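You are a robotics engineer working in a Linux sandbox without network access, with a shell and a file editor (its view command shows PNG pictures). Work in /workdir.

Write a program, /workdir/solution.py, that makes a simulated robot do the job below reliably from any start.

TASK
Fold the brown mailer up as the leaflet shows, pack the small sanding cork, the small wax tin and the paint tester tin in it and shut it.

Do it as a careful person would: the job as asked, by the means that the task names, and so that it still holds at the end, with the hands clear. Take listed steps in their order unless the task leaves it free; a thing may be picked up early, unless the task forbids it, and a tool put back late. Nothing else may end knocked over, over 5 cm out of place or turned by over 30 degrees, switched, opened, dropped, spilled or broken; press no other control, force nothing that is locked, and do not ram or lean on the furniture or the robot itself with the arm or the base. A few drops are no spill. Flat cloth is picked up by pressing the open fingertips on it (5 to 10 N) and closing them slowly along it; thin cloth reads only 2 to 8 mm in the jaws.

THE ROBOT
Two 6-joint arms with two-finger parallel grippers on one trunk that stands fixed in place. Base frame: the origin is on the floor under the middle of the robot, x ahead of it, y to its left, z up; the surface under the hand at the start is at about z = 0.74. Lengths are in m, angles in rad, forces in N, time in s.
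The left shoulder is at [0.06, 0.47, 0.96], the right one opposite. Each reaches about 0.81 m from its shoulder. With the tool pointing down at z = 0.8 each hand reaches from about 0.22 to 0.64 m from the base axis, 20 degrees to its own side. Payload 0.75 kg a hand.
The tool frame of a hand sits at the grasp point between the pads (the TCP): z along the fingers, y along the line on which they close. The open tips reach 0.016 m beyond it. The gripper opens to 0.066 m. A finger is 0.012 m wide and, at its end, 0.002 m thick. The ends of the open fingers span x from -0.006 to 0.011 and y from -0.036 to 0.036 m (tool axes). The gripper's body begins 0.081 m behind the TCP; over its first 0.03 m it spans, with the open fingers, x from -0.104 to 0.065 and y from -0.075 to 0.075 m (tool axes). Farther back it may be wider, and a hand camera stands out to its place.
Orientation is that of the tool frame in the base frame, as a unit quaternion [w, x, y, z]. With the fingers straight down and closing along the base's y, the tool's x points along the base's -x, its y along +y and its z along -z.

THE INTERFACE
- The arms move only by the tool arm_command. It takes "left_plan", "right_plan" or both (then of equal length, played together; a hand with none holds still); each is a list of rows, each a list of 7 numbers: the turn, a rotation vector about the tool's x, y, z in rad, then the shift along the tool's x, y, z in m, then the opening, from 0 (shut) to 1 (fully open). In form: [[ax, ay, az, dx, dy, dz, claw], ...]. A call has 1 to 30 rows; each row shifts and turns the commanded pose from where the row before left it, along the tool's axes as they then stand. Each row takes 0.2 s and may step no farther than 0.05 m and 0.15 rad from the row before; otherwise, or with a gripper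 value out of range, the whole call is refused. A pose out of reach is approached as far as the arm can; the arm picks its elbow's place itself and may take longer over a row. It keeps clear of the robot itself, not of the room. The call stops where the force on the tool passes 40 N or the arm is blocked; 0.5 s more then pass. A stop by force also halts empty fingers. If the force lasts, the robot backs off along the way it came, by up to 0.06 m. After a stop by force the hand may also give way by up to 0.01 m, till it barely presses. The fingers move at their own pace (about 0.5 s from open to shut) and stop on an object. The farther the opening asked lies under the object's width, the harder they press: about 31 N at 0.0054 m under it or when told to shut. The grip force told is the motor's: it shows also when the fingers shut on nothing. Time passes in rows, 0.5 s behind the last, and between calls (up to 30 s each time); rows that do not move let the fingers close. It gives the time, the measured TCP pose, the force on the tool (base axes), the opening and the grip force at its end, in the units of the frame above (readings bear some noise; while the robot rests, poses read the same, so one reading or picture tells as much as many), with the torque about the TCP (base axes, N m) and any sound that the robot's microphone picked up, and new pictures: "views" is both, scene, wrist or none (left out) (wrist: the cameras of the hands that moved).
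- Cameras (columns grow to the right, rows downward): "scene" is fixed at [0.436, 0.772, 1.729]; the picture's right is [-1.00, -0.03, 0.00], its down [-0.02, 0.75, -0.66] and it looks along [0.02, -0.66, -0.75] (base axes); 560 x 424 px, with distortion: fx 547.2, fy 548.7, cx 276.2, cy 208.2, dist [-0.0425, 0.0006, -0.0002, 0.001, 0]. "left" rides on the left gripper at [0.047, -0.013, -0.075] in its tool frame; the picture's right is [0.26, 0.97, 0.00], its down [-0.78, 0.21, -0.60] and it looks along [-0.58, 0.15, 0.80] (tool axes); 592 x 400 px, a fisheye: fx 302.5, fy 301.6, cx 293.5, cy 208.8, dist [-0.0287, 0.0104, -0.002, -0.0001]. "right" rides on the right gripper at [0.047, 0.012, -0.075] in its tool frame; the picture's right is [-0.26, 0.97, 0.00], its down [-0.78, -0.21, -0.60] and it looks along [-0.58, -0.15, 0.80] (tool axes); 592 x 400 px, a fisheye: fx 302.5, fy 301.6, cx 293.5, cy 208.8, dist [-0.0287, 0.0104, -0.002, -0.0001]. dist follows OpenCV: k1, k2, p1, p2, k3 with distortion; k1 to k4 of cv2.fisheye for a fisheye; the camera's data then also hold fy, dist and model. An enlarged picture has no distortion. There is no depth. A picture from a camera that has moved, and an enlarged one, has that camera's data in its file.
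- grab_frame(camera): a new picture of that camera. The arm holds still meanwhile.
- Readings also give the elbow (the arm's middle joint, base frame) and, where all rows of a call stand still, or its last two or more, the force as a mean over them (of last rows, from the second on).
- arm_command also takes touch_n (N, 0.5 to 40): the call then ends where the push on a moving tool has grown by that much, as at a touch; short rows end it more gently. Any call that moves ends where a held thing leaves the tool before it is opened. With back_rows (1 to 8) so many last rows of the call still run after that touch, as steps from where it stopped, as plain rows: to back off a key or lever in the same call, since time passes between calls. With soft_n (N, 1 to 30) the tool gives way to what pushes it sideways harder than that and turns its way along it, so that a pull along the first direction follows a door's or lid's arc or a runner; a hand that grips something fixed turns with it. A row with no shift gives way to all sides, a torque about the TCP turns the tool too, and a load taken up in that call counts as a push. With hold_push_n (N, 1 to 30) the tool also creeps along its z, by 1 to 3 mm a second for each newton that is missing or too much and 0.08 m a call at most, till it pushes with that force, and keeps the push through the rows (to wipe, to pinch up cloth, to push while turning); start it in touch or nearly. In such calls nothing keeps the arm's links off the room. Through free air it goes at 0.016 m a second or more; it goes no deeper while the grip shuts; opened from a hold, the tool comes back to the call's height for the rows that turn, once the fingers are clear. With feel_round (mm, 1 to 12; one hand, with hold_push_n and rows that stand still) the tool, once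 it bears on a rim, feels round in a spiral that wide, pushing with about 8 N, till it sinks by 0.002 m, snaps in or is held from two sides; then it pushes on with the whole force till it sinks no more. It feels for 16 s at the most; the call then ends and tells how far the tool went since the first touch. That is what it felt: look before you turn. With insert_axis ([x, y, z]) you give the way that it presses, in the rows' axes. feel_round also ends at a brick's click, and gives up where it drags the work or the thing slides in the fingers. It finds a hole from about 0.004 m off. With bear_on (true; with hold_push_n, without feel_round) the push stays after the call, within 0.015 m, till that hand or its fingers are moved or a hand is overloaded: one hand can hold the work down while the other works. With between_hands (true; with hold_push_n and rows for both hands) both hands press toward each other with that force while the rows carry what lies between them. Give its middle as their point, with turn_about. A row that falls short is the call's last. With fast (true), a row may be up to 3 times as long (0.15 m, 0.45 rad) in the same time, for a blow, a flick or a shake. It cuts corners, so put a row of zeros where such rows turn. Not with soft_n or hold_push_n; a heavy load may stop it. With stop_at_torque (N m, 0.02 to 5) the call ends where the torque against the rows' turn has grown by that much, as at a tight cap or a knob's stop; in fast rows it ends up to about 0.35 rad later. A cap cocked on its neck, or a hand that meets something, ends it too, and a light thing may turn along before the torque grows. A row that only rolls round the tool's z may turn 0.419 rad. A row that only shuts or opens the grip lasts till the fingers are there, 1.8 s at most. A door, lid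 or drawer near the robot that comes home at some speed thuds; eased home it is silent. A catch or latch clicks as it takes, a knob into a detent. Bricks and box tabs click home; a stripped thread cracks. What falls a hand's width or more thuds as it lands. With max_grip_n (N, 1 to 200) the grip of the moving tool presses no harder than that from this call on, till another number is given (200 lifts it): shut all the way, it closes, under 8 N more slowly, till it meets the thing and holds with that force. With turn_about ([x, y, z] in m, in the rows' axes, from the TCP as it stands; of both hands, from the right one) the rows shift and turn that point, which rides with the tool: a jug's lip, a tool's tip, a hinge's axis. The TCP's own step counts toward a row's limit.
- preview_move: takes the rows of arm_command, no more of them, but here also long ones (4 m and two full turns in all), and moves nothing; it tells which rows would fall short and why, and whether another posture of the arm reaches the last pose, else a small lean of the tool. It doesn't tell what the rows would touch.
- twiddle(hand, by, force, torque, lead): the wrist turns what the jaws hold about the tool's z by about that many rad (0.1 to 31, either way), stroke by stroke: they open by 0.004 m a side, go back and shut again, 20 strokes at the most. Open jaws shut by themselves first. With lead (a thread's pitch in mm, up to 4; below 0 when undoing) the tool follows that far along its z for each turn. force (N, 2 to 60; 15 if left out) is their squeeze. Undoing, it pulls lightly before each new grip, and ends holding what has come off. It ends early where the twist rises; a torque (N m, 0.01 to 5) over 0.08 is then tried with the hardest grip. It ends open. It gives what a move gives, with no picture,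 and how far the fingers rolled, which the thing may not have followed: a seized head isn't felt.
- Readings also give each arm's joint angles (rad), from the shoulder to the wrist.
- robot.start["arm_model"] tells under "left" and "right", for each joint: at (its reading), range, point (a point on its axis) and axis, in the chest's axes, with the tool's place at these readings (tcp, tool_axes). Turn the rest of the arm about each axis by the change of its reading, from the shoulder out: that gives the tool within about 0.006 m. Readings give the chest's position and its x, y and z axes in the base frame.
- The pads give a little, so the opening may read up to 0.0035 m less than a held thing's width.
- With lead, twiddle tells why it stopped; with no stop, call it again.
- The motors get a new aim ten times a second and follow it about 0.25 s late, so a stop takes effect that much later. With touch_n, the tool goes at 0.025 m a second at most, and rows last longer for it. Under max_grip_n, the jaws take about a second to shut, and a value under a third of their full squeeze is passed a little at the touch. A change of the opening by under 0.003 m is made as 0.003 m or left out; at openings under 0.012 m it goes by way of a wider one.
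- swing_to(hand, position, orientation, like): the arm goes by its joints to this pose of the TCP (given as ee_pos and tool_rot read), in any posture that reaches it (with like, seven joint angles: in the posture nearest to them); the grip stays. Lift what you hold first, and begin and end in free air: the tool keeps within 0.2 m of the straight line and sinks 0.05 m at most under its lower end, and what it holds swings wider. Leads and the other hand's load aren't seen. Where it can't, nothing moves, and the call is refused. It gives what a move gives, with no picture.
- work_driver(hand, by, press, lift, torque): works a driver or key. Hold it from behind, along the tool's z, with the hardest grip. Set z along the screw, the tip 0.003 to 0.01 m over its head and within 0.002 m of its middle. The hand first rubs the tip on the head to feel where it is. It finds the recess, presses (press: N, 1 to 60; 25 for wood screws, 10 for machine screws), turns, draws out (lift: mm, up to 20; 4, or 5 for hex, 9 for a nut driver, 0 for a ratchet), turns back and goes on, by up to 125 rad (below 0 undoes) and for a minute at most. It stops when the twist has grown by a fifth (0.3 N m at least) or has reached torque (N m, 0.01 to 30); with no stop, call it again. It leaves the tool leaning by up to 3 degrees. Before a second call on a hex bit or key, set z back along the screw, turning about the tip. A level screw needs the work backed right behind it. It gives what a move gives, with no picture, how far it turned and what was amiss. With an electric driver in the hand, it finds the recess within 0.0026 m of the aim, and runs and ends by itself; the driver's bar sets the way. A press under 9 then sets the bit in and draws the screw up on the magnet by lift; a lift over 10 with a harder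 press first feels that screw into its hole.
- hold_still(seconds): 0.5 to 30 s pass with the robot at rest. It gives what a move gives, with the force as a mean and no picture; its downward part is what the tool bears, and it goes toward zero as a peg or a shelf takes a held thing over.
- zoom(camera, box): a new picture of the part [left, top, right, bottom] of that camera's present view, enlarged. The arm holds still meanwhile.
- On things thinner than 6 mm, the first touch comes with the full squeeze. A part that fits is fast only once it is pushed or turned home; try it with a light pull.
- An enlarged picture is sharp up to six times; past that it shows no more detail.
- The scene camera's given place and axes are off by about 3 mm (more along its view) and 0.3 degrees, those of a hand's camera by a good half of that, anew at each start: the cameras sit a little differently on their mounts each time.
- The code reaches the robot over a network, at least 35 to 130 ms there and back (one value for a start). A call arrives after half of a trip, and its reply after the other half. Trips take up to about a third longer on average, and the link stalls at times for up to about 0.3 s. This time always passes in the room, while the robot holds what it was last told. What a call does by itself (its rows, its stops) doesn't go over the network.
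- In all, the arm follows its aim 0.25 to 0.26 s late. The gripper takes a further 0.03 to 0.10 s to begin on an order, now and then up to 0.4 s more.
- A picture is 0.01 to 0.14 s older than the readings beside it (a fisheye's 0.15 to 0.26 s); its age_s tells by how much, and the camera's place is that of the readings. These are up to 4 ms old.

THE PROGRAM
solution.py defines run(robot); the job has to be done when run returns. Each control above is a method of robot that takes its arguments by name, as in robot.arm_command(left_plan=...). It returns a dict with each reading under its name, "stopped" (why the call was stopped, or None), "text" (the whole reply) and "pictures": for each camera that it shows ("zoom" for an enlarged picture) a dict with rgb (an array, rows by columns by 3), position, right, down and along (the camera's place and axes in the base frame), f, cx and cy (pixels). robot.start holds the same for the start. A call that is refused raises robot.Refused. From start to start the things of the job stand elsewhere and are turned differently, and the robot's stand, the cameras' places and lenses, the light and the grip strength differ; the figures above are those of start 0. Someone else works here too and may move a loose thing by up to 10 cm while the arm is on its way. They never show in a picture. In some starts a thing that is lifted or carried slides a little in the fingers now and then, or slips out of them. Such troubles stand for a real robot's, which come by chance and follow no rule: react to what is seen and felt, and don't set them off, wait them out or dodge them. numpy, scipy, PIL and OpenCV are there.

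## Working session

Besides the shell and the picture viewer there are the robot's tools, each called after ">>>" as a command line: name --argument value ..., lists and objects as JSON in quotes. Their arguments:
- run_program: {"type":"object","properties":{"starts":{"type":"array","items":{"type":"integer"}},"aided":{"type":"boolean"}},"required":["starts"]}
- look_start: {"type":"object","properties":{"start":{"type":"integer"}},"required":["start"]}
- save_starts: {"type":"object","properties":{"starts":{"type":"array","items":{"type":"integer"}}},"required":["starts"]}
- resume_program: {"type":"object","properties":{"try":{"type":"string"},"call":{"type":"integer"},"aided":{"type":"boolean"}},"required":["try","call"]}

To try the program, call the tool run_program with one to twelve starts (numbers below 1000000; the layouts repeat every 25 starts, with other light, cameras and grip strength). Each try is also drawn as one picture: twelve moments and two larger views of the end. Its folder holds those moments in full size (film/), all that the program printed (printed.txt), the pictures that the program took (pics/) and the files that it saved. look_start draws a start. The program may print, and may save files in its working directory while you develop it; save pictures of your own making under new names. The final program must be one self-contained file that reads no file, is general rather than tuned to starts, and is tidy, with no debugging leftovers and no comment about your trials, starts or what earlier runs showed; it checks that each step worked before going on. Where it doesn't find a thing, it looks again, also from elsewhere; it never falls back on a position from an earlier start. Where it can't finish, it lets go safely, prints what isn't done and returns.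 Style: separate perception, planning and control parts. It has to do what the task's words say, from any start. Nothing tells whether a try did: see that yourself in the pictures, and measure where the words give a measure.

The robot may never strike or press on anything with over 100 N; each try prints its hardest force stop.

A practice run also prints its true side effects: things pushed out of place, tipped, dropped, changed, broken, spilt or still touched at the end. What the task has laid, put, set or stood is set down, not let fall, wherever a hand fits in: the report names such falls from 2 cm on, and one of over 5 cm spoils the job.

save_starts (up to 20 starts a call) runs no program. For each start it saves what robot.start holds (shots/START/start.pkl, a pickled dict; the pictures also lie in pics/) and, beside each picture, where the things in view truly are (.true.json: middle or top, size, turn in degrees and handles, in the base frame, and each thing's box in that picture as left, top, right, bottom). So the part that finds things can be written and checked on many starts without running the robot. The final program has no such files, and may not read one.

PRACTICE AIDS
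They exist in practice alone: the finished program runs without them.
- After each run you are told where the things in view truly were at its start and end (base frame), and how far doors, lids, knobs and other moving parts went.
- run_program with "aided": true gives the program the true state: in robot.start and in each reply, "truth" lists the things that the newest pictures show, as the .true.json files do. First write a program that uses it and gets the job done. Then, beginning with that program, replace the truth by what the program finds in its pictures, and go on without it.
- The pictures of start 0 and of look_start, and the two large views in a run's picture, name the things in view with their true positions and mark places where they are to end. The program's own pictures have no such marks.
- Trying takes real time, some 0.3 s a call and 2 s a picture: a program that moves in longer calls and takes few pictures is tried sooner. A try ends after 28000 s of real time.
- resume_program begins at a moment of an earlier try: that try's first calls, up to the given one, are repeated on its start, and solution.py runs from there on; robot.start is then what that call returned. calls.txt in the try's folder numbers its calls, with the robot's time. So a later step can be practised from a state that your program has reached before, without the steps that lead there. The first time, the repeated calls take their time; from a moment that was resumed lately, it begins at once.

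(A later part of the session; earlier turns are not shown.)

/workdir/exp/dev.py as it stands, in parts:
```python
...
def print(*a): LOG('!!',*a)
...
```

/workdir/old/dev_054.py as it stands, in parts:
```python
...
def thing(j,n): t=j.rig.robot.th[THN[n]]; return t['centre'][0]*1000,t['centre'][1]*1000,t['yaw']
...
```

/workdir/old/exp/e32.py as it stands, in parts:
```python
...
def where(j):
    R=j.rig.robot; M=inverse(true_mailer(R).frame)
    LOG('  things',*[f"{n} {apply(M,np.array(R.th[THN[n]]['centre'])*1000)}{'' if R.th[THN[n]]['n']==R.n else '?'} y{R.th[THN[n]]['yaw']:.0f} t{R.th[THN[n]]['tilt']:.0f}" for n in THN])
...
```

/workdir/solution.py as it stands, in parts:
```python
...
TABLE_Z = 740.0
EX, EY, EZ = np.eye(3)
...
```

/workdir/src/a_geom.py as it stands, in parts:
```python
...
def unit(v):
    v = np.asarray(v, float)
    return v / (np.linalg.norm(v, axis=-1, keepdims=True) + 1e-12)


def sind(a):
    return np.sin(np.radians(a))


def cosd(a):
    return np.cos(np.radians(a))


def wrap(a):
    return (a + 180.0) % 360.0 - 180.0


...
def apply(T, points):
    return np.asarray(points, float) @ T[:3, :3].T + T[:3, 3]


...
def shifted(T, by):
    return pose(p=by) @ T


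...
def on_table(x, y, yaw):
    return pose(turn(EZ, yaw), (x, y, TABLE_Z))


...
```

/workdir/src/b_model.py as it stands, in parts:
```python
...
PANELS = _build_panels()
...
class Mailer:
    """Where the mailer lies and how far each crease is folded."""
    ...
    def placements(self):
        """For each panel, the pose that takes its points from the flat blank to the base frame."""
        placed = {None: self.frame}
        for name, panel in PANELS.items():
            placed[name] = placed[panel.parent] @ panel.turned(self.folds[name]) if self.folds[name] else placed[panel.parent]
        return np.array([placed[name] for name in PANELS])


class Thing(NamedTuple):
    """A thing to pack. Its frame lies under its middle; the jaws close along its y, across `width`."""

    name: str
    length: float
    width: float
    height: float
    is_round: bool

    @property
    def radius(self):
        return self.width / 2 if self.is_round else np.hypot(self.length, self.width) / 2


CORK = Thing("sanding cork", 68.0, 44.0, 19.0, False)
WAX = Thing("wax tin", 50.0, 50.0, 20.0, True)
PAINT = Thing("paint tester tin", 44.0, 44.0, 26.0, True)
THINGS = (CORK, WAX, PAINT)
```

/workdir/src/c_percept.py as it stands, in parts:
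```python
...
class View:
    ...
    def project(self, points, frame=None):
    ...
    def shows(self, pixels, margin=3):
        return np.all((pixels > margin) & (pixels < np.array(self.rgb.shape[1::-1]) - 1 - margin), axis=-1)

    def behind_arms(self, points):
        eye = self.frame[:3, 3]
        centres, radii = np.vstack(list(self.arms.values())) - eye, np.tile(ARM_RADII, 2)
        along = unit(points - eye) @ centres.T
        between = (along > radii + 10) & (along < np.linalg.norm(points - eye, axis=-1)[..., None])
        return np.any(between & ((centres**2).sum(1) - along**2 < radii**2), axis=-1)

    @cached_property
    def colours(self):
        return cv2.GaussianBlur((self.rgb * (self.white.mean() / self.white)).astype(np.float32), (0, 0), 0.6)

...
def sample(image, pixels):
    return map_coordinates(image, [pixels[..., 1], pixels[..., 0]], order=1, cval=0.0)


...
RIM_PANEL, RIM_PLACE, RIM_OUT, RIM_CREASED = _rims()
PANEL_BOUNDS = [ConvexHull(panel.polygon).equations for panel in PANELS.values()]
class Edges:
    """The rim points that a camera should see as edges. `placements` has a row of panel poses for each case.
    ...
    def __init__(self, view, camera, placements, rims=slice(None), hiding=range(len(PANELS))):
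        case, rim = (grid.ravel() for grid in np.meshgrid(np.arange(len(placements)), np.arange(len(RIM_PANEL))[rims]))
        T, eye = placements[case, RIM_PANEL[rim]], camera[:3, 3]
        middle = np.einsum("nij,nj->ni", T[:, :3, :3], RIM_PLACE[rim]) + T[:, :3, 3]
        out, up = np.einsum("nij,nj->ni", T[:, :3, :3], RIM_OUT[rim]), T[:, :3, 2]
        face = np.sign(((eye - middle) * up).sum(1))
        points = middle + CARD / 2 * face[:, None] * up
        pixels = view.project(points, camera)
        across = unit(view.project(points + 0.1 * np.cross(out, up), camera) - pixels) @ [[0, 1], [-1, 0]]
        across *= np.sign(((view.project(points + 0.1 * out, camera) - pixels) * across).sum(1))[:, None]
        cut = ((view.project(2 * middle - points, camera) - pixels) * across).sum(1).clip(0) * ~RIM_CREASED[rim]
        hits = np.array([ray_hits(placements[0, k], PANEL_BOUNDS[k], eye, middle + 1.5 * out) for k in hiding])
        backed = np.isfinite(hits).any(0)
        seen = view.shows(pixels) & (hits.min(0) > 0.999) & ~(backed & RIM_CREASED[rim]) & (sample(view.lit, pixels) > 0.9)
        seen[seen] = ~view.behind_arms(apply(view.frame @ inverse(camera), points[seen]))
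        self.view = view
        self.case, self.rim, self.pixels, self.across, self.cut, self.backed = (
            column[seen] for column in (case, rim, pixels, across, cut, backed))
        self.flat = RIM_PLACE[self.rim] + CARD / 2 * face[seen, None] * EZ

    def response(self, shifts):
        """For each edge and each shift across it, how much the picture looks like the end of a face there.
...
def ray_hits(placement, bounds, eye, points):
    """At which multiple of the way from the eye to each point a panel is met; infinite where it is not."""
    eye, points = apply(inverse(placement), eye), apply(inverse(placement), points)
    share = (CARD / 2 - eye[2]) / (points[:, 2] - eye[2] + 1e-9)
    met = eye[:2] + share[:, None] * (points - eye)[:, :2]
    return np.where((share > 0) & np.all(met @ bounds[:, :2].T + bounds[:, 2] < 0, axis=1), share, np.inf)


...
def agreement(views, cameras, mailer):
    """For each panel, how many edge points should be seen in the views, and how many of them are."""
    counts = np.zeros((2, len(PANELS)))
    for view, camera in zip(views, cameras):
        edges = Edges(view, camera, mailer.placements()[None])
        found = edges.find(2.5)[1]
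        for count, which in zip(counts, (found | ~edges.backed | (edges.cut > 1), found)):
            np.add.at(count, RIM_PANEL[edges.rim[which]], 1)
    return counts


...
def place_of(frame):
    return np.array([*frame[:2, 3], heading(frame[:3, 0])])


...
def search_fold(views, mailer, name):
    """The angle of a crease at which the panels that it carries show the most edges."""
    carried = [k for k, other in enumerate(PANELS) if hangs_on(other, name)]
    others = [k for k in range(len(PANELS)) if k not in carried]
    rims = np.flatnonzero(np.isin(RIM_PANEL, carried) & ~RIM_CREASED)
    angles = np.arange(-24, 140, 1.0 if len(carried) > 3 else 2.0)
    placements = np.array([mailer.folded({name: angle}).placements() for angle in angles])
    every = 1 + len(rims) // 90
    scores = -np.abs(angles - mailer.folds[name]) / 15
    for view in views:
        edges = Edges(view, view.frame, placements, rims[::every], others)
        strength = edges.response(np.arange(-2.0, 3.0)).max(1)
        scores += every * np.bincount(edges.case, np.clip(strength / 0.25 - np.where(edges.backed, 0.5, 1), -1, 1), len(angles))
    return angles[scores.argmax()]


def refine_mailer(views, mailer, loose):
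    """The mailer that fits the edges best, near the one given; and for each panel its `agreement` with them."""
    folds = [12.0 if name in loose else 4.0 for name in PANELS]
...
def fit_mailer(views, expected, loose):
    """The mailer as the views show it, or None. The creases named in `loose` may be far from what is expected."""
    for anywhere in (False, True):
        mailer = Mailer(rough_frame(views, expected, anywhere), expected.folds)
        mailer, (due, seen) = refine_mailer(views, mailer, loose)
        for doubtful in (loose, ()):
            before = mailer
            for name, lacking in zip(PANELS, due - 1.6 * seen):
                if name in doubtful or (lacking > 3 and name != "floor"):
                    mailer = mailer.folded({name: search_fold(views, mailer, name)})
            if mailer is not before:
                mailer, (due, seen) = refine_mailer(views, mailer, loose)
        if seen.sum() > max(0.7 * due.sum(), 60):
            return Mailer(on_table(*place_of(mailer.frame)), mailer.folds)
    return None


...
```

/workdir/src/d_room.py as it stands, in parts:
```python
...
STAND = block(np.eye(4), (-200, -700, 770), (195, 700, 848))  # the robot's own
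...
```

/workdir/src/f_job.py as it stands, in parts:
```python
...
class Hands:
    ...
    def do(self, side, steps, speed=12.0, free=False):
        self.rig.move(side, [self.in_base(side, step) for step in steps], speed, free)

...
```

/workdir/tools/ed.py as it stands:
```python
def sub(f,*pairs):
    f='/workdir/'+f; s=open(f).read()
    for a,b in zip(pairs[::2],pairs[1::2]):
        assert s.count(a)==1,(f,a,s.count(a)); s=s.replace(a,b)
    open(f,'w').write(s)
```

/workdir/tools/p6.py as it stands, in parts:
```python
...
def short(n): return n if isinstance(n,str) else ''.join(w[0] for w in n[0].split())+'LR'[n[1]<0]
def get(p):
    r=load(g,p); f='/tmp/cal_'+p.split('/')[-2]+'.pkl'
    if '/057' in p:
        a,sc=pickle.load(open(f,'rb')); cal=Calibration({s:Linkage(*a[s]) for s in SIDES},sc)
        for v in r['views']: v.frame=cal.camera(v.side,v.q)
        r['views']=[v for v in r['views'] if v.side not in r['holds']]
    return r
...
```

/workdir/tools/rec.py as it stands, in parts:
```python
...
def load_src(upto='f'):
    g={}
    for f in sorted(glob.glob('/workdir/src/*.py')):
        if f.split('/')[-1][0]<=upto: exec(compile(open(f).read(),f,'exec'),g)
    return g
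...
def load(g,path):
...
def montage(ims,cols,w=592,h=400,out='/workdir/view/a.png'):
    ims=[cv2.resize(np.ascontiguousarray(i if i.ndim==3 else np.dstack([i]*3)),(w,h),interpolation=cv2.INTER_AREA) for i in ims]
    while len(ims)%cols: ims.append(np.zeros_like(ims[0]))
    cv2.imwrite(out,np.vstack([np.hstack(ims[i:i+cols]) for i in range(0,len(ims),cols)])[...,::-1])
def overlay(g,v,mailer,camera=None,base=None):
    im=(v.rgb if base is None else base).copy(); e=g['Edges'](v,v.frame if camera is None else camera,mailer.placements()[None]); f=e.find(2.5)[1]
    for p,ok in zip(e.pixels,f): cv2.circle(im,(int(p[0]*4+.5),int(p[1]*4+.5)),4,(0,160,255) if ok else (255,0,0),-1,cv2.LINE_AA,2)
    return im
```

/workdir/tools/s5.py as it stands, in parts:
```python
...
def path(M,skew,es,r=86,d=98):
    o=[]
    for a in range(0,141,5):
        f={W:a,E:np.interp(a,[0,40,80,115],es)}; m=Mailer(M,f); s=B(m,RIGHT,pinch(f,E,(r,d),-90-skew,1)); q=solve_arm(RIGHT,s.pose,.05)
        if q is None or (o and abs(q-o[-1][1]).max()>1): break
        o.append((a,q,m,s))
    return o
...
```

```bash
cd /workdir && python3 - <<'E'
import sys; sys.path.insert(0,'tools'); from ed import sub
sub('src/c_percept.py','''if name in doubtful or (lacking > 3 and name != "floor"):''','''if name != "floor" and (name in doubtful or lacking > 3):''')
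E
export OMP_NUM_THREADS=1; time python3 tools/p6.py 057
```

```text
== 057_start100 11 gauge [ 0.9  1.  -0.4] sd [0.2 0.3 0.1] 0.4s
== 057_start104 41 gauge [-4.8 -1.4 -0.1] sd [0.6 0.5 0.2] 1.1s
   0194 [ 1.   0.6 -0.1] front=-6(0)
   0240 [ 1.   0.6 -0.1] front=-4(0)
   0248 [ 1.1  0.2 -0.1] front=62(0)
   0274 [ 0.9  0.3 -0.1] feL=8(0)
   0326 [0.3 0.2 0.5] feL=11(0)
   0338 [ 0.8 -1.2  0.2] front=63(0)
   0514 [-0.6 -0.5 -0.1] feR*=-1(67)
   0538 [ 0.1 -0.2  0.1] feR*=-0(94)
== 057_start108 9 gauge [-2.1 -1.5  0.1] sd [0.1 0.1 0. ] 4.0s
   0050 [ 0.1 -0.1  0. ] front=78(-0)
   0109 [ 0.   0.1 -0. ] front=79(-0) feL=-6(-0)
   0122 [-0.1 -0.1 -0. ] front=78(-0)
   0135 [-0.1  0.2 -0. ] front=78(-0)
   0148 [ 0.1  0.  -0. ] front=79(-0)
   0161 [0.1 0.1 0. ] front=78(-0)
   0174 [-0.1  0.1  0. ] front=78(-0)
   0187 [ 0.  -0.2  0. ] front=79(-0) feR=-9(-0)
   0200 [-0.1 -0.   0. ] front=78(-0)
== 057_start111 31 gauge [4.4 4.2 0.3] sd [0.6 0.9 0.2] 0.8s
== 057_start113 16 gauge [ 0.2 -1.7 -0.1] sd [0.3 0.5 0.2] 0.5s
== 057_start117 36 gauge [ 0.3 -0.4 -0.1] sd [0.5 0.7 0.2] 0.8s
== 057_start122 14 gauge [1.4 1.1 0.2] sd [0.2 0.5 0.3] 1.4s
   0049 [-0.6  1.  -0. ] feL=103(-0)
   0200 [0.  0.3 0. ] front=67(0)
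   0248 [ 0.1  0.3 -0. ] front=66(0)
   0256 [ 0.1 -0.1  0. ] front=67(0)
   0269 [ 0.1 -0.2  0. ] front=67(0) feL=48(0)
   0282 [ 0.1 -0.4  0. ] front=67(0) feL=46(0)
   0295 [ 0.  -0.2 -0. ] front=67(0) feL=46(0)
   0308 [-0.  -0.2  0. ] front=67(0)
   0321 [ 0.2 -0.2 -0. ] front=67(0) feL=46(0)
   0334 [-0.1 -0.1  0. ] front=67(0) feL=46(0)
== 057_start123 9 gauge [ 1.1  0.3 -0. ] sd [0.4 0.4 0.3] 4.0s
floor:0.2/0.6 front:-0.2/66.4 back:-0.2/0.8 lid:0.1/0.8 tuck:0.1/0.7 feL:0.2/2.2 beL:0.2/0.8 oL:-0.4/1.0 tL:0.4/0.9 iL:0.4/1.0 wL:0.2/0.5 feR:0.1/2.1 beR:0.1/0.8 oR:-0.1/0.8 tR:0.2/0.7 iR:-0.1/0.8 wR:0.3/0.7
real	1m48.008s
user	3m20.538s
sys	0m4.494s
```

```bash
cd /workdir && cat > tools/p7.py <<'E'
# overlay of fits: p7.py RUN:NNNN ...
import sys; sys.path.insert(0,'/workdir/tools')
from p6 import *
ims=[]
for a in sys.argv[1:]:
    d,n=a.split(':'); r=get(sorted(glob.glob(f'/workdir/runs/*{d}/rec_{int(n):04d}_fit.pkl'))[-1]); m=fit_mailer(r['views'],Mailer(*r['prior']),r['loose']) or Mailer(r['frame'],r['folds'])
    due,seen=agreement(r['views'],[v.frame for v in r['views']],m); print(a,*[f'{short(k)}={m.folds[k]:.0f}:{s:.0f}/{d:.0f}' for k,d,s in zip(PANELS,due,seen)])
    ims+=[overlay(g,v,m) for v in r['views']]
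montage(ims,3)
E
python3 tools/p7.py 104:514 122:269 104:248
```

```text
104:514 floor=0:40/42 front=80:101/111 back=74:8/17 lid=-2:8/12 tuck=1:58/71 feL=-1:33/47 beL=-1:33/51 oL=-1:16/35 tL=1:2/3 iL=-0:46/48 wL=0:47/55 feR=-1:30/50 beR=69:36/37 oR=1:38/38 tR=1:4/4 iR=-0:84/84 wR=-0:29/30
122:269 floor=0:2/41 front=67:1/28 back=-1:10/16 lid=1:12/14 tuck=-0:47/47 feL=48:2/2 beL=1:53/54 oL=1:10/19 tL=0:1/1 iL=-0:24/24 wL=1:60/60 feR=-1:24/55 beR=-0:56/56 oR=0:42/52 tR=1:4/4 iR=-0:57/57 wR=1:50/50
104:248 floor=0:2/43 front=62:4/39 back=-1:6/12 lid=1:13/15 tuck=-0:68/68 feL=-1:13/15 beL=0:19/28 oL=-1:9/19 tL=1:1/1 iL=1:47/47 wL=0:54/54 feR=-1:13/36 beR=1:48/56 oR=0:24/46 tR=0:2/2 iR=-0:37/37 wR=1:60/60
```

View /workdir/view/a.png

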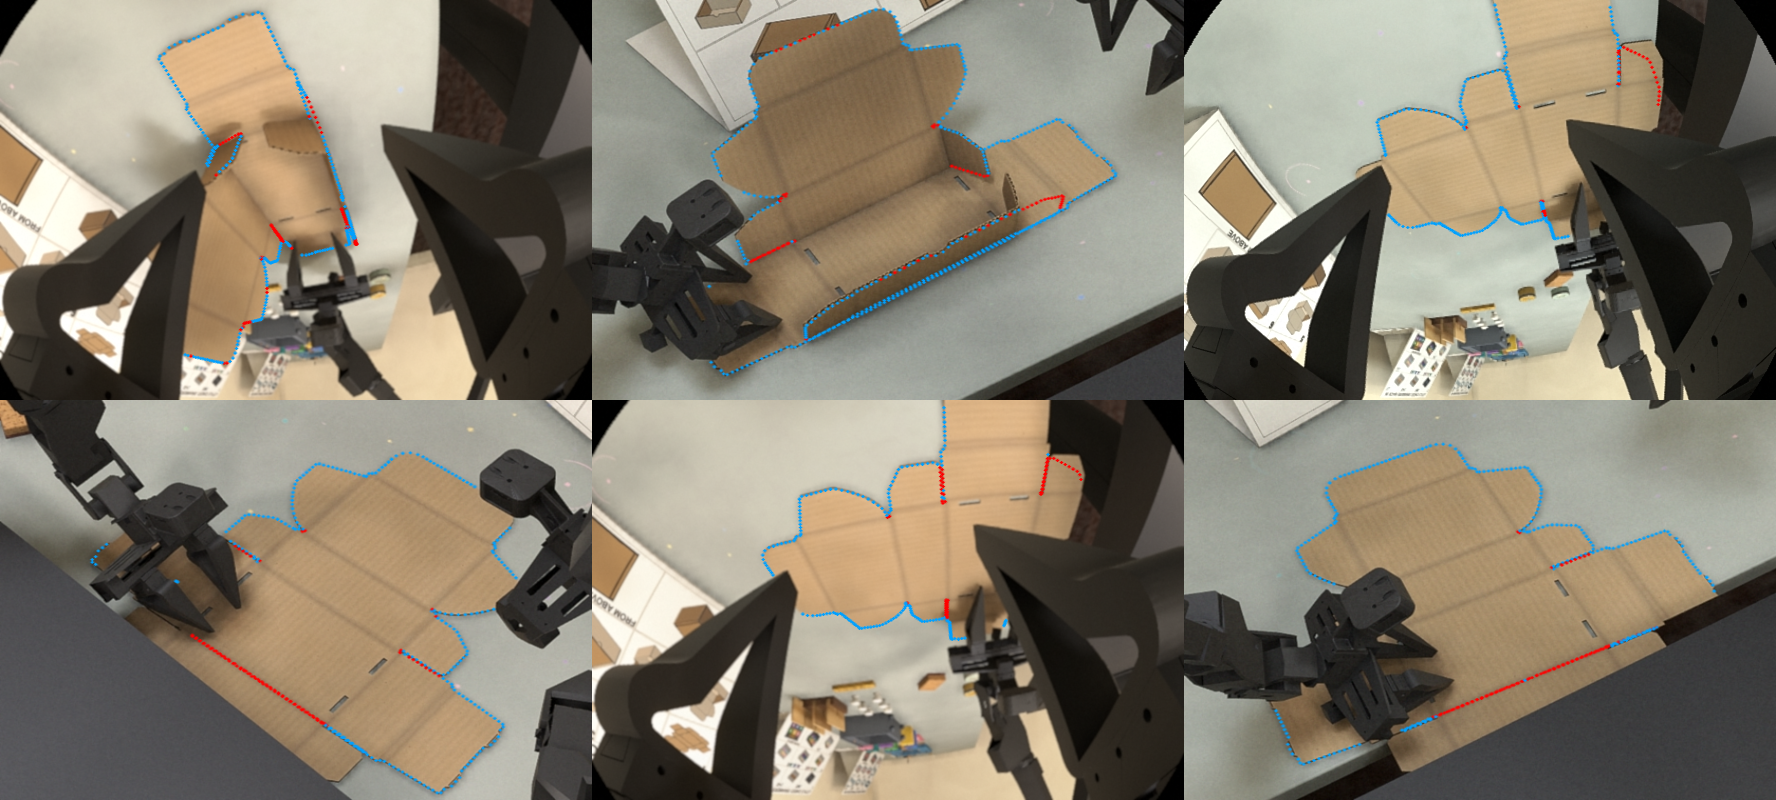

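```bash
cd /workdir && python3 - <<'E'
import sys; sys.path.insert(0,'tools'); from ed import sub
sub('src/c_percept.py','''    def behind_arms(self, points):
        eye = self.frame[:3, 3]
''','''    def behind_robot(self, points):
        eye, (stand_x, _, stand_z) = self.frame[:3, 3], apply(*STAND)
        under_stand = eye[0] + (points[..., 0] - eye[0]) * (stand_z - eye[2]) / (points[..., 2] - eye[2]) < stand_x
''','''        return np.any(between & ((centres**2).sum(1) - along**2 < radii**2), axis=-1)
''','''        return np.any(between & ((centres**2).sum(1) - along**2 < radii**2), axis=-1) | (under_stand & (points[..., 2] < stand_z))
''','view.behind_arms(','view.behind_robot(',
'''        face = np.sign(((eye - middle) * up).sum(1))
''','''        sight = unit(eye - middle)
        facing, facing_cut = (sight * up).sum(1), (sight * out).sum(1)
        face = np.sign(facing)
''','''        hits = np.array([ray_hits(placements[0, k], PANEL_BOUNDS[k], eye, middle + 1.5 * out) for k in hiding])
        backed = np.isfinite(hits).any(0)
        seen = view.shows(pixels) & (hits.min(0) > 0.999) & ~(backed & RIM_CREASED[rim]) & (sample(view.lit, pixels) > 0.9)
''','''        near, far = (np.min([ray_hits(placements[0, k], PANEL_BOUNDS[k], eye, middle + beyond * out) for k in hiding], axis=0)
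                     for beyond in (1.5, 4.5))
        backed = np.isfinite(np.minimum(near, far))
        seen = view.shows(pixels) & (near > 0.999) & (sample(view.lit, pixels) > 0.9) & (np.abs(facing) > -0.15 * facing_cut)
        seen &= ~RIM_CREASED[rim] | (~backed & (facing < -0.15))
''','''        self.flat = RIM''','''        self.length = np.hypot(facing, facing_cut)[seen]
        self.plain = ~self.backed | (self.cut > 1)  # the others show only where the light falls differently
        self.flat = RIM''','found | ~edges.backed | (edges.cut > 1)','found | edges.plain',
'''    scores = -np.abs(angles - mailer.folds[name]) / 15
    for view in views:
        edges = Edges(view, view.frame, placements, rims[::every], others)
        strength = edges.response(np.arange(-2.0, 3.0)).max(1)
        scores += every * np.bincount(edges.case, np.clip(strength / 0.25 - np.where(edges.backed, 0.5, 1), -1, 1), len(angles))
    return angles[scores.argmax()]
''','''    scores = -np.abs(angles - mailer.folds[name]) / 15
    for view in views:
        edges = Edges(view, view.frame, placements, rims[::every], others)
        taken = Edges(view, view.frame, placements[:1], ~np.isin(RIM_PANEL, carried) & ~RIM_CREASED, others).pixels
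        new = cdist(edges.pixels, taken).min(1, initial=9) > 4
        strength = edges.response(np.arange(-2.0, 3.0)).max(1) / np.where(edges.backed, 0.12, 0.25)
        evidence = np.clip(strength - 1, np.where(edges.plain, -1, -0.2), np.where(new, 1, 0.2))
        scores += every * np.bincount(edges.case, evidence * edges.length, len(angles))
    return angles[scores.argmax()] if scores.max() > 4 else mailer.folds[name]
''')
E
export OMP_NUM_THREADS=1; time python3 tools/p6.py 057
```

```text
== 057_start100 11 gauge [ 1.   1.2 -0.4] sd [0.2 0.3 0.1] 0.3s
== 057_start104 41 gauge [-4.7 -1.4 -0.1] sd [0.5 0.5 0.2] 0.5s
== 057_start108 9 gauge [-2.  -1.4  0.1] sd [0.1 0.1 0. ] 3.4s
== 057_start111 31 gauge [4.4 4.3 0.3] sd [0.6 0.7 0.3] 0.6s
== 057_start113 16 gauge [ 0.2 -1.7 -0.1] sd [0.3 0.5 0.2] 0.3s
== 057_start117 36 gauge [ 0.3 -0.4 -0.1] sd [0.5 0.6 0.2] 0.5s
== 057_start122 14 gauge [1.5 1.3 0.2] sd [0.2 0.4 0.3] 0.5s
== 057_start123 9 gauge [ 1.2  0.3 -0. ] sd [0.4 0.3 0.2] 3.2s
   0105 [ 0.  -0.5  0. ] beR=23(0)
floor:0.1/0.6 front:-0.4/1.2 back:-0.1/0.8 lid:0.1/0.9 tuck:-0.1/0.7 feL:0.0/1.3 beL:-0.1/0.8 oL:-0.3/1.1 tL:0.3/0.8 iL:0.2/0.9 wL:-0.0/0.5 feR:0.1/1.2 beR:-0.2/0.8 oR:-0.1/0.8 tR:-0.1/0.8 iR:-0.2/1.0 wR:0.0/0.6
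real	1m11.804s
user	2m10.480s
sys	0m3.132s
```

```bash
cd /workdir; python3 - <<'E'
import sys; sys.path.insert(0,'/workdir/tools')
from rec import *
g=load_src()
ims=[]
for run,idx in (('111',(0,1,2,3,5,6)),('117',(0,1,6)),('100',(3,4,5))):
    P=sorted(glob.glob(f'runs/057_start{run}/rec_*thing.pkl'))
    ims+=[load(g,P[i])['views'][0].rgb for i in idx]
montage(ims,4,444,300)
print(sorted(glob.glob('runs/053*/pics/*left.png'))[:20])
E
```

```text
[]
```

View /workdir/view/a.png

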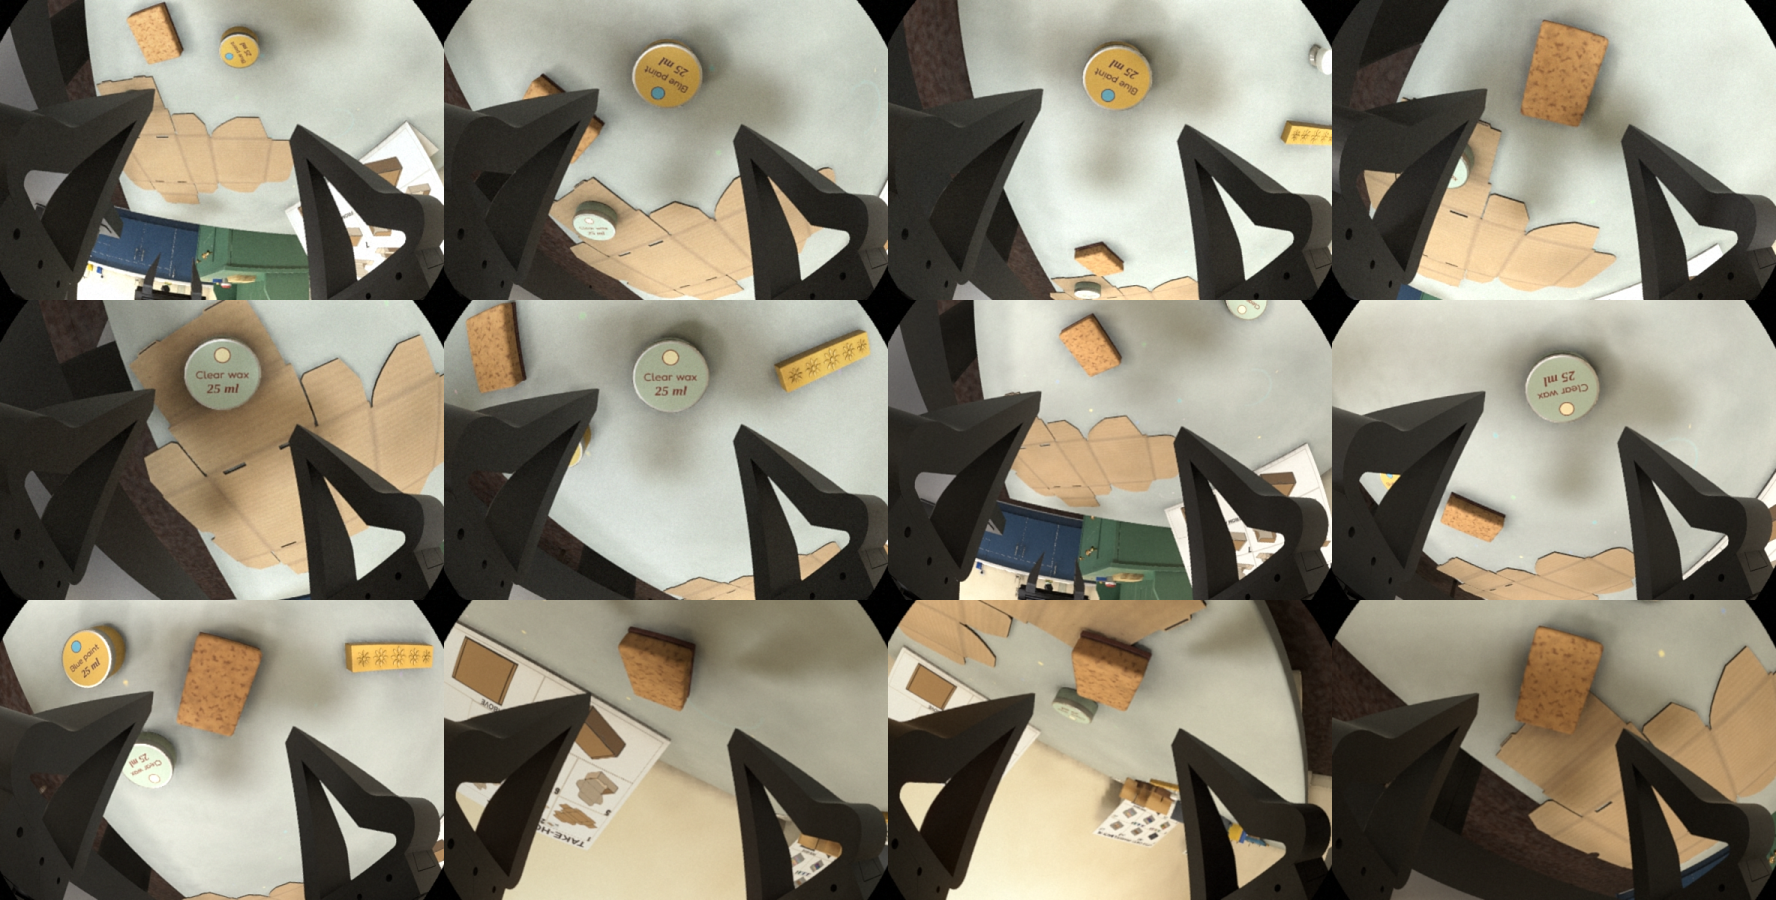

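```bash
cd /workdir && cat > tools/p8.py <<'E'
import sys; sys.path.insert(0,'/workdir/tools')
from p6 import *
THN={CORK:'small sanding cork',WAX:'small wax tin',PAINT:'paint tester tin'}
def true_place(r,th):
    t=r['th'].get(THN[th]); return t and shifted(on_table(t['centre'][0]*1000,t['centre'][1]*1000,t['yaw']-90),EZ*(t['foot_top_z'][0]*1000-740))
E
cat > /tmp/q.py <<'E'
import sys; sys.path.insert(0,'/workdir/tools')
from p8 import *
np.set_printoptions(precision=2,suppress=True,linewidth=200)
S={}
G=np.array([(x,y,0) for x in range(-14,15,2) for y in range(-14,15,2) if x*x+y*y<200])
for p in sorted(glob.glob('/workdir/runs/057*/rec_*thing.pkl')):
    r=get(p); v=r['views'][0]
    L=[(th.name,apply(true_place(r,th),G+th.height*EZ)) for th in THINGS if true_place(r,th) is not None]+[('card',apply(r['frame'],G*2+[160,0,0]))]+[('table',apply(true_place(r,WAX),unit(G+.1)*42))]
    for n,P in L:
        px=v.project(P)
        if v.shows(px).all() and sample(v.lit,px).min()>.9 and not v.behind_robot(P).any(): S.setdefault(n,[]).append([np.percentile(sample(h,px),[25,50,75]) for h in v.hues])
for n,a in S.items(): a=np.array(a); print(n,len(a),'RB',np.percentile(a[:,0,1],[0,10,50,90,100]),np.median(a[:,0,2]-a[:,0,0]).round(2),'RG',np.percentile(a[:,1,1],[0,10,50,90,100]),np.median(a[:,1,2]-a[:,1,0]).round(2),'RG-.35RB',np.percentile(a[:,1,1]-.35*a[:,0,1],[0,10,50,90,100]))
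import json
N={}
for s in range(25):
    for c in('scene','left','right'):
        t=json.load(open(f'shots/{s}/pics/000_{c}.true.json')); t=t if isinstance(t,list) else t.get('things',t)
        for x in t:
            if 'centre' in x and 'mailer' not in x['name']: N.setdefault(x['name'],{})[s]=x['centre']+x.get('size',[])
for n,d in N.items(): a=np.array(list(d.values())); print(n,len(a),a.min(0)[:3],a.max(0))
E
python3 /tmp/q.py
```

```text
sanding cork 37 RB [0.53 0.6  0.64 0.75 0.77] 0.02 RG [0.22 0.26 0.28 0.33 0.34] 0.01 RG-.35RB [0.03 0.05 0.06 0.07 0.08]
wax tin 25 RB [0.01 0.05 0.11 0.12 0.13] 0.11 RG [-0.03 -0.01  0.    0.02  0.02] 0.1 RG-.35RB [-0.05 -0.05 -0.03 -0.02 -0.01]
paint tester tin 30 RB [0.51 0.63 0.76 0.82 0.85] 0.1 RG [0.13 0.19 0.21 0.25 0.26] 0.02 RG-.35RB [-0.07 -0.06 -0.05 -0.03 -0.03]
card 23 RB [0.35 0.36 0.37 0.38 0.39] 0.01 RG [0.16 0.17 0.18 0.18 0.18] 0.0 RG-.35RB [0.04 0.04 0.05 0.05 0.05]
table 24 RB [-0.02 -0.    0.04  0.07  0.45] 0.05 RG [-0.01 -0.    0.01  0.03  0.21] 0.02 RG-.35RB [-0.01 -0.    0.    0.01  0.05]
small sanding cork 25 [ 0.29 -0.11  0.75] [0.63 0.33 0.75 0.04 0.07 0.02]
small wax tin 25 [0.28 0.03 0.75] [0.53 0.28 0.75 0.05 0.05 0.02]
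paint tester tin 25 [ 0.28 -0.03  0.75] [0.63 0.27 0.75 0.04 0.04 0.03]
gilt ornament 1 [0.56 0.51 0.75] [0.56 0.51 0.75 0.1  0.02 0.01]
```

```bash
cd /workdir && cat >> src/c_percept.py <<'E'
# ---- finding the things


def table_grid(low, high, step, height):
    x, y = np.mgrid[low[0]:high[0]:step, low[1]:high[1]:step]
    return np.stack([x, y, np.full(x.shape, TABLE_Z + height)], -1)


def edge_field(images, least):
    """Two maps that tell which way edges run; they fade where the slope is under `least`."""
    dx, dy = np.gradient(np.asarray(images, np.float32), axis=(1, 2))
    return np.array([(dx * dx - dy * dy).sum(0), 2 * (dx * dy).sum(0)]) / ((dx * dx + dy * dy).sum(0) + least**2)


def match_top(thing, view, grid, yaws, least_slope):
    """The place on a grid at which a thing's top fits the view best; and how well its outline and its colour do."""
    pixels, step = view.project(grid), grid[1, 0, 0] - grid[0, 0, 0]
    to_eye = view.frame[:3, 3] - grid
    usable = view.shows(pixels) & (to_eye[..., 2] / (to_eye**2).sum(-1) * view.focal[0] > 0.3)
    brown, red = (sample(hue, pixels) for hue in view.hues)
    colour = usable.astype(np.float32)
    for value, (low, high) in ((brown, thing.brownness), (red - 0.35 * brown, thing.redness)):
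        colour *= (low < value) & (value < high)
    edges = edge_field([np.log(sample(c, pixels) + 30) for c in np.moveaxis(view.colours, -1, 0)], least_slope * step) * usable
    across = np.arange(-(44 // step), 44 // step + 1) * step
    x, y = np.meshgrid(across, across, indexing="ij")
    matches = []
    for yaw in [0] if thing.is_round else yaws:
        beyond = np.hypot(x, y) - thing.radius if thing.is_round else np.maximum(
            np.abs(x * cosd(yaw) + y * sind(yaw)) - thing.length / 2, np.abs(y * cosd(yaw) - x * sind(yaw)) - thing.width / 2)
        top = np.clip(0.5 - beyond / step / 2, 0, 1)
        rim = edge_field([top], 0.3)
        outline = sum(cv2.filter2D(e, -1, r) for e, r in zip(edges, rim)) / np.hypot(*rim).sum()
        filling = cv2.filter2D(colour, -1, top / top.sum())
        best = np.unravel_index((outline + 0.7 * filling).argmax(), outline.shape)
        matches.append((on_table(*grid[best][:2], yaw), outline[best], filling[best]))
    return max(matches, key=lambda match: match[1] + 0.7 * match[2])


def find_thing(thing, view):
    rough = place_of(match_top(thing, view, table_grid((190, -450), (720, 680), 2.0, thing.height + 1), range(0, 180, 10), 0.04)[0])
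    grid = table_grid(rough[:2] - 50, rough[:2] + 50, 0.8, thing.height + 1)
    place, outline, filling = match_top(thing, view, grid, rough[2] + np.arange(-8, 9, 2), 0.05)
    return place if outline > 0.55 and filling > 0.35 else None


def bare_spots(view, spots):
    """Those of the spots round which nothing is seen to lie on the table."""
    around = table_grid((-48, -48), (49, 49), 4.0, -TABLE_Z)
    bare = []
    for spot in spots:
        points = apply(spot, around)
        pixels = view.project(points)
        slope = np.hypot(*np.gradient(np.log(sample(view.colours[..., 2], pixels) + 30)))
        seen = view.shows(pixels, 12) & ~view.behind_robot(points) & (np.linalg.norm(around, axis=-1) < 50)
        if np.sum((slope > 0.15) & (cv2.erode(seen.astype(np.uint8), np.ones((3, 3))) > 0)) < 8:
            bare.append(spot)
    return bare


E
python3 - <<'E'
import sys; sys.path.insert(0,'tools'); from ed import sub
sub('src/b_model.py','''across `width`."""
''','''across `width`.

    Its top's colour, against the table's, is given by ranges of log(red / blue) and of how much log(red / green) exceeds a third of that.
    """
''','''    is_round: bool
''','''    is_round: bool
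    brownness: tuple
    redness: tuple
''','19.0, False)','19.0, False, (0.47, 1.2), (0.01, 0.2))','20.0, True)','20.0, True, (-0.1, 0.3), (-0.12, -0.012))','26.0, True)','26.0, True, (0.4, 1.4), (-0.2, -0.005))')
E
cat > tools/p9.py <<'E'
# evaluate find_thing: p9.py RUNPREFIX
import sys; sys.path.insert(0,'/workdir/tools')
from p8 import *
mt=g['match_top']; L=[]
def spy(*a): L.append(mt(*a)); return L[-1]
g['match_top']=spy
def one(p):
    r=get(p); v=r['views'][0]; o=[]
    if r['kind']=='bare':
        b=bare_spots(v,r['spots']); return 'bare %d/%d'%(len(b),len(r['spots']))
    for th in THINGS:
        T=true_place(r,th); f=find_thing(th,v); P,a,b=L[-1]
        if T is None: continue
        ring=apply(T,[(th.length/2*cosd(k),th.width/2*sind(k),th.height) for k in range(0,360,20)]); px=v.project(ring); vis=(v.shows(px)&~v.behind_robot(ring)).mean()
        e=place_of(P)-place_of(T); e[2]=0 if th.is_round else wrap(2*e[2])/2; ok=np.hypot(*e[:2])<12
        if f is not None: o.append(f'{th.name[0]}:'+('%.0f,%.0f,%.0f'%tuple(e) if ok else 'WRONG')+f'({a:.2f},{b:.2f})')
        elif vis>.95: o.append(f'{th.name[0]}:miss{"" if ok else "!"}({a:.2f},{b:.2f},d{np.linalg.norm(T[:3,3]-v.frame[:3,3]):.0f})')
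        elif not ok and a+.7*b>.8: o.append(f'{th.name[0]}:near-false({a:.2f},{b:.2f})')
    return p[-13:-10]+' '+' '.join(o).replace('0.','.')
for d in sorted(sum([glob.glob('/workdir/runs/'+a+'*') for a in sys.argv[1:]],[])):
    with Pool(2) as P: print(d[-12:],*P.map(one,sorted(glob.glob(d+'/rec_*thing.pkl')+glob.glob(d+'/rec_*bare.pkl'))),sep=' | ')
E
export OMP_NUM_THREADS=1; time python3 tools/p9.py 057
```

```text
057_start100 | 054 s:miss(.51,.84,d413) w:miss(.52,.75,d346) p:-3,0,0(.72,.75) | bare 30/42 | 061 s:-0,7,-0(.56,.89) p:-0,1,0(.68,.71) | 069 w:miss!(.46,.01,d483) p:-1,3,0(.68,.69) | bare 13/21 | 075 s:-4,1,-2(.63,.93) | 083 s:near-false(.53,.94) | bare 18/25 | 089 s:1,1,-0(.66,.97) | 097 s:1,1,-0(.67,.92) p:-0,3,0(.72,.63) | bare 9/13 | 103 w:1,3,0(.64,.72) | 111 s:4,11,-88(.59,.69) w:0,2,0(.58,.70) p:3,1,0(.61,.61)
057_start104 | 051 s:-4,3,1(.66,.87) w:-4,-1,0(.66,.69) | bare 39/42 | 058 s:near-false(.38,.74) w:-7,1,0(.62,.73) p:-9,1,0(.63,.74) | 067 w:-4,-1,0(.59,.69) | bare 22/25 | 073 s:near-false(.52,.86) p:-5,-1,0(.68,.75) | 081 p:-5,-1,0(.69,.72) | bare 10/12 | 087 s:-2,-0,1(.69,.92) | 095 s:-3,-0,-1(.70,.93)
057_start108 | 052 s:-2,7,-3(.60,.92) w:-4,-1,0(.59,.71) | bare 31/42 | 059 s:0,4,-1(.56,.90) w:-3,1,0(.56,.67) p:-2,2,0(.70,.65) | 067 p:-3,1,0(.65,.65) | bare 13/24 | 073 w:-3,2,0(.61,.69) | 081 w:-4,-0,0(.59,.72) | bare 1/11 | 087 s:-4,-1,-1(.64,.91) | 095 s:-4,0,-0(.68,.91)
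057_start111 | 053 s:5,5,1(.71,.91) p:2,4,0(.73,.70) | bare 38/42 | 060 w:5,3,0(.80,.52) p:4,6,0(.71,.62) | 068 s:WRONG(.56,.85) p:2,6,0(.75,.61) | bare 21/23 | 074 s:3,4,1(.58,.91) | 082 s:1,4,1(.65,.91) p:2,7,0(.66,.58) | bare 10/12 | 088 w:5,2,0(.84,.67) | 096 s:3,-0,1(.56,.90) w:4,4,0(.58,.64)
057_start113 | 054 w:-4,-2,0(.57,.74) p:1,-1,0(.58,.63) | bare 34/42 | 061 w:-2,0,0(.63,.67) | 069 w:-1,1,0(.59,.67) p:miss(.32,.82,d374) | bare 19/25 | 075 p:0,2,0(.71,.62) | 083 w:miss(.44,.55,d211) p:0,2,0(.63,.65) | bare 23/30 | 090 s:miss(.54,.88,d167) | 098 s:miss(.54,.88,d165) | bare 9/13 | 105 s:0,1,-0(.66,.90) | 113 s:1,-0,-0(.67,.91) w:3,0,0(.56,.56) p:4,-4,0(.74,.62)
057_start117 | 053 s:1,3,-1(.70,.95) | bare 34/42 | 060 s:5,5,-1(.58,.86) w:-1,2,0(.62,.67) | 068 s:-3,9,1(.61,.87) w:-0,2,0(.61,.66) p:-0,4,0(.65,.70) | bare 21/25 | 074 p:1,2,0(.73,.64) | 082 s:miss!(.35,.26,d432) w:0,2,0(.59,.65) p:-0,3,0(.69,.67) | bare 9/13 | 088 s:-1,-1,1(.67,.92) | 096 s:2,1,-0(.66,.92) p:5,-1,0(.74,.63)
057_start122 | 051 p:-3,1,0(.70,.76) | bare 33/42 | 059 s:3,2,-0(.67,.90) | 067 s:0,3,1(.60,.89) | bare 17/22 | 073 w:-1,3,0(.64,.66) p:-3,3,0(.76,.75) | 081 s:-2,7,1(.59,.92) w:1,5,0(.64,.72) | bare 9/13 | 087 p:-1,2,0(.70,.70) | 095 s:2,7,1(.64,.95) p:-2,2,0(.68,.69)
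057_start123 | 041 s:-2,3,-1(.66,.91) p:1,1,0(.74,.70) | bare 42/42 | 048 w:1,2,0(.63,.67) | 056 w:1,1,0(.61,.65) | bare 25/25 | 062 s:-2,2,-1(.58,.90) p:2,2,0(.75,.66) | 070 w:1,2,0(.60,.65) p:1,3,0(.67,.69) | bare 13/13 | 076 s:-1,-0,1(.66,.91) | 084 s:0,-2,2(.68,.92) p:1,-1,0(.77,.78)
real	0m24.149s
user	0m40.856s
sys	0m1.016s
```

```bash
cd /workdir && python3 - <<'E'
import sys; sys.path.insert(0,'tools'); from ed import sub
sub('src/c_percept.py','''def edge_field(images, least):''','''def edge_field(images, least, blur):''','''    return np.array([(dx * dx - dy * dy).sum(0), 2 * (dx * dy).sum(0)]) / ((dx * dx + dy * dy).sum(0) + least**2)
''','''    xx, xy, yy = (cv2.GaussianBlur(product.sum(0), (0, 0), blur) for product in (dx * dx, dx * dy, dy * dy))
    return np.array([xx - yy, 2 * xy]) / (xx + yy + least**2)
'''.replace('product','term'),'least_slope * step)','least_slope * step, 0.8)','edge_field([top], 0.3)','edge_field([top], 2.0, 0.1)','view.focal[0] > 0.3','view.focal[0] > 0.5',
'(slope > 0.15)','(slope > 0.2)','''np.ones((3, 3))) > 0)) < 8''','''np.ones((5, 5))) > 0)) < 8''')
E
export OMP_NUM_THREADS=1; time python3 tools/p9.py 057
```

```text
057_start100 | 054 s:miss!(.41,.00,d413) w:-4,5,0(.58,.74) p:-3,0,0(.74,.75) | bare 33/42 | 061 s:miss!(.43,.85,d281) p:1,1,0(.75,.72) | 069 w:miss!(.51,.01,d483) p:-1,2,0(.77,.69) | bare 15/21 | 075 s:-4,1,-2(.68,.92) | 083 s:near-false(.55,.94) | bare 19/25 | 089 s:0,1,-0(.67,.97) | 097 s:0,1,-0(.74,.93) p:-0,4,0(.78,.63) | bare 9/13 | 103 w:1,2,0(.79,.71) p:near-false(.86,.00) | 111 s:WRONG(.63,.69) w:0,1,0(.76,.69) p:2,2,0(.69,.61)
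057_start104 | 051 s:miss!(.40,.59,d391) w:-4,-0,0(.73,.69) | bare 42/42 | 058 w:-8,1,0(.73,.73) p:-9,1,0(.67,.74) | 067 w:-4,-1,0(.77,.69) p:near-false(.86,.00) | bare 25/25 | 073 s:near-false(.55,.86) p:-5,-1,0(.77,.75) | 081 p:-5,-2,0(.80,.71) | bare 12/12 | 087 s:-2,-0,1(.76,.92) | 095 s:-3,-0,-1(.75,.93) p:-1,-4,0(.56,.56)
057_start108 | 052 s:-2,7,-3(.62,.93) w:-4,0,0(.73,.72) p:near-false(.81,.00) | bare 36/42 | 059 s:miss(.54,.89,d276) w:-3,2,0(.64,.67) p:-3,2,0(.77,.66) | 067 p:-4,1,0(.74,.65) | bare 17/24 | 073 w:-4,2,0(.71,.69) p:near-false(.83,.00) | 081 w:-5,-0,0(.73,.71) p:-4,2,0(.56,.57) | bare 5/11 | 087 s:-4,-1,-1(.70,.91) | 095 s:-5,-0,-0(.74,.91)
057_start111 | 053 s:5,5,1(.73,.91) p:2,4,0(.79,.70) | bare 42/42 | 060 w:5,3,0(.86,.52) p:4,6,0(.81,.63) | 068 s:miss!(.35,.30,d337) p:2,6,0(.80,.61) | bare 23/23 | 074 s:3,4,1(.69,.91) | 082 s:1,4,1(.73,.91) p:2,7,0(.75,.58) | bare 12/12 | 088 s:near-false(.31,.71) w:5,2,0(.93,.67) p:near-false(.86,.00) | 096 s:3,0,1(.61,.89) w:2,5,0(.77,.63) p:near-false(.85,.00)
057_start113 | 054 w:-4,-1,0(.64,.74) p:1,-0,0(.61,.63) | bare 35/42 | 061 w:-1,-0,0(.76,.68) p:near-false(.85,.00) | 069 w:0,0,0(.70,.68) p:miss!(.82,.00,d374) | bare 23/25 | 075 p:-1,0,0(.80,.62) | 083 w:miss(.46,.55,d211) p:1,2,0(.70,.66) | bare 30/30 | 090 s:-4,-1,1(.64,.88) | 098 s:-3,-1,-0(.70,.88) | bare 10/13 | 105 s:0,1,-0(.74,.90) | 113 s:1,-0,-0(.72,.91) w:2,0,0(.66,.56) p:3,-3,0(.81,.62)
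057_start117 | 053 s:1,3,-1(.74,.95) | bare 36/42 | 060 s:4,5,-1(.64,.85) w:1,1,0(.75,.68) p:near-false(.85,.00) | 068 s:miss!(.17,.45,d341) w:0,1,0(.74,.67) p:-0,5,0(.69,.70) | bare 22/25 | 074 p:0,2,0(.81,.64) | 082 s:miss!(.46,.00,d432) w:0,3,0(.67,.65) p:-0,3,0(.74,.67) | bare 10/13 | 088 s:-1,0,-1(.75,.92) | 096 s:2,1,-0(.74,.92) w:2,2,0(.60,.56) p:3,-1,0(.83,.63)
057_start122 | 051 p:-4,1,0(.72,.76) | bare 35/42 | 059 s:2,2,-0(.73,.90) | 067 s:0,2,-1(.69,.89) | bare 19/22 | 073 w:0,3,0(.78,.67) p:-4,3,0(.79,.75) | 081 s:-1,7,1(.66,.91) w:1,4,0(.76,.72) p:near-false(.86,.00) | bare 9/13 | 087 p:-0,2,0(.79,.70) | 095 s:2,7,1(.73,.95) p:-2,2,0(.77,.69)
057_start123 | 041 s:-2,3,-1(.60,.90) p:1,1,0(.79,.70) | bare 42/42 | 048 w:1,1,0(.83,.65) p:near-false(.89,.00) | 056 w:1,0,0(.80,.64) p:near-false(.86,.00) | bare 25/25 | 062 s:-3,3,-1(.59,.91) p:2,2,0(.84,.66) | 070 w:1,1,0(.66,.65) p:1,2,0(.76,.70) | bare 13/13 | 076 s:-1,-0,1(.73,.91) | 084 s:-0,-2,-0(.77,.92) p:1,-1,0(.81,.78)
real	0m27.876s
user	0m46.003s
sys	0m1.478s
```

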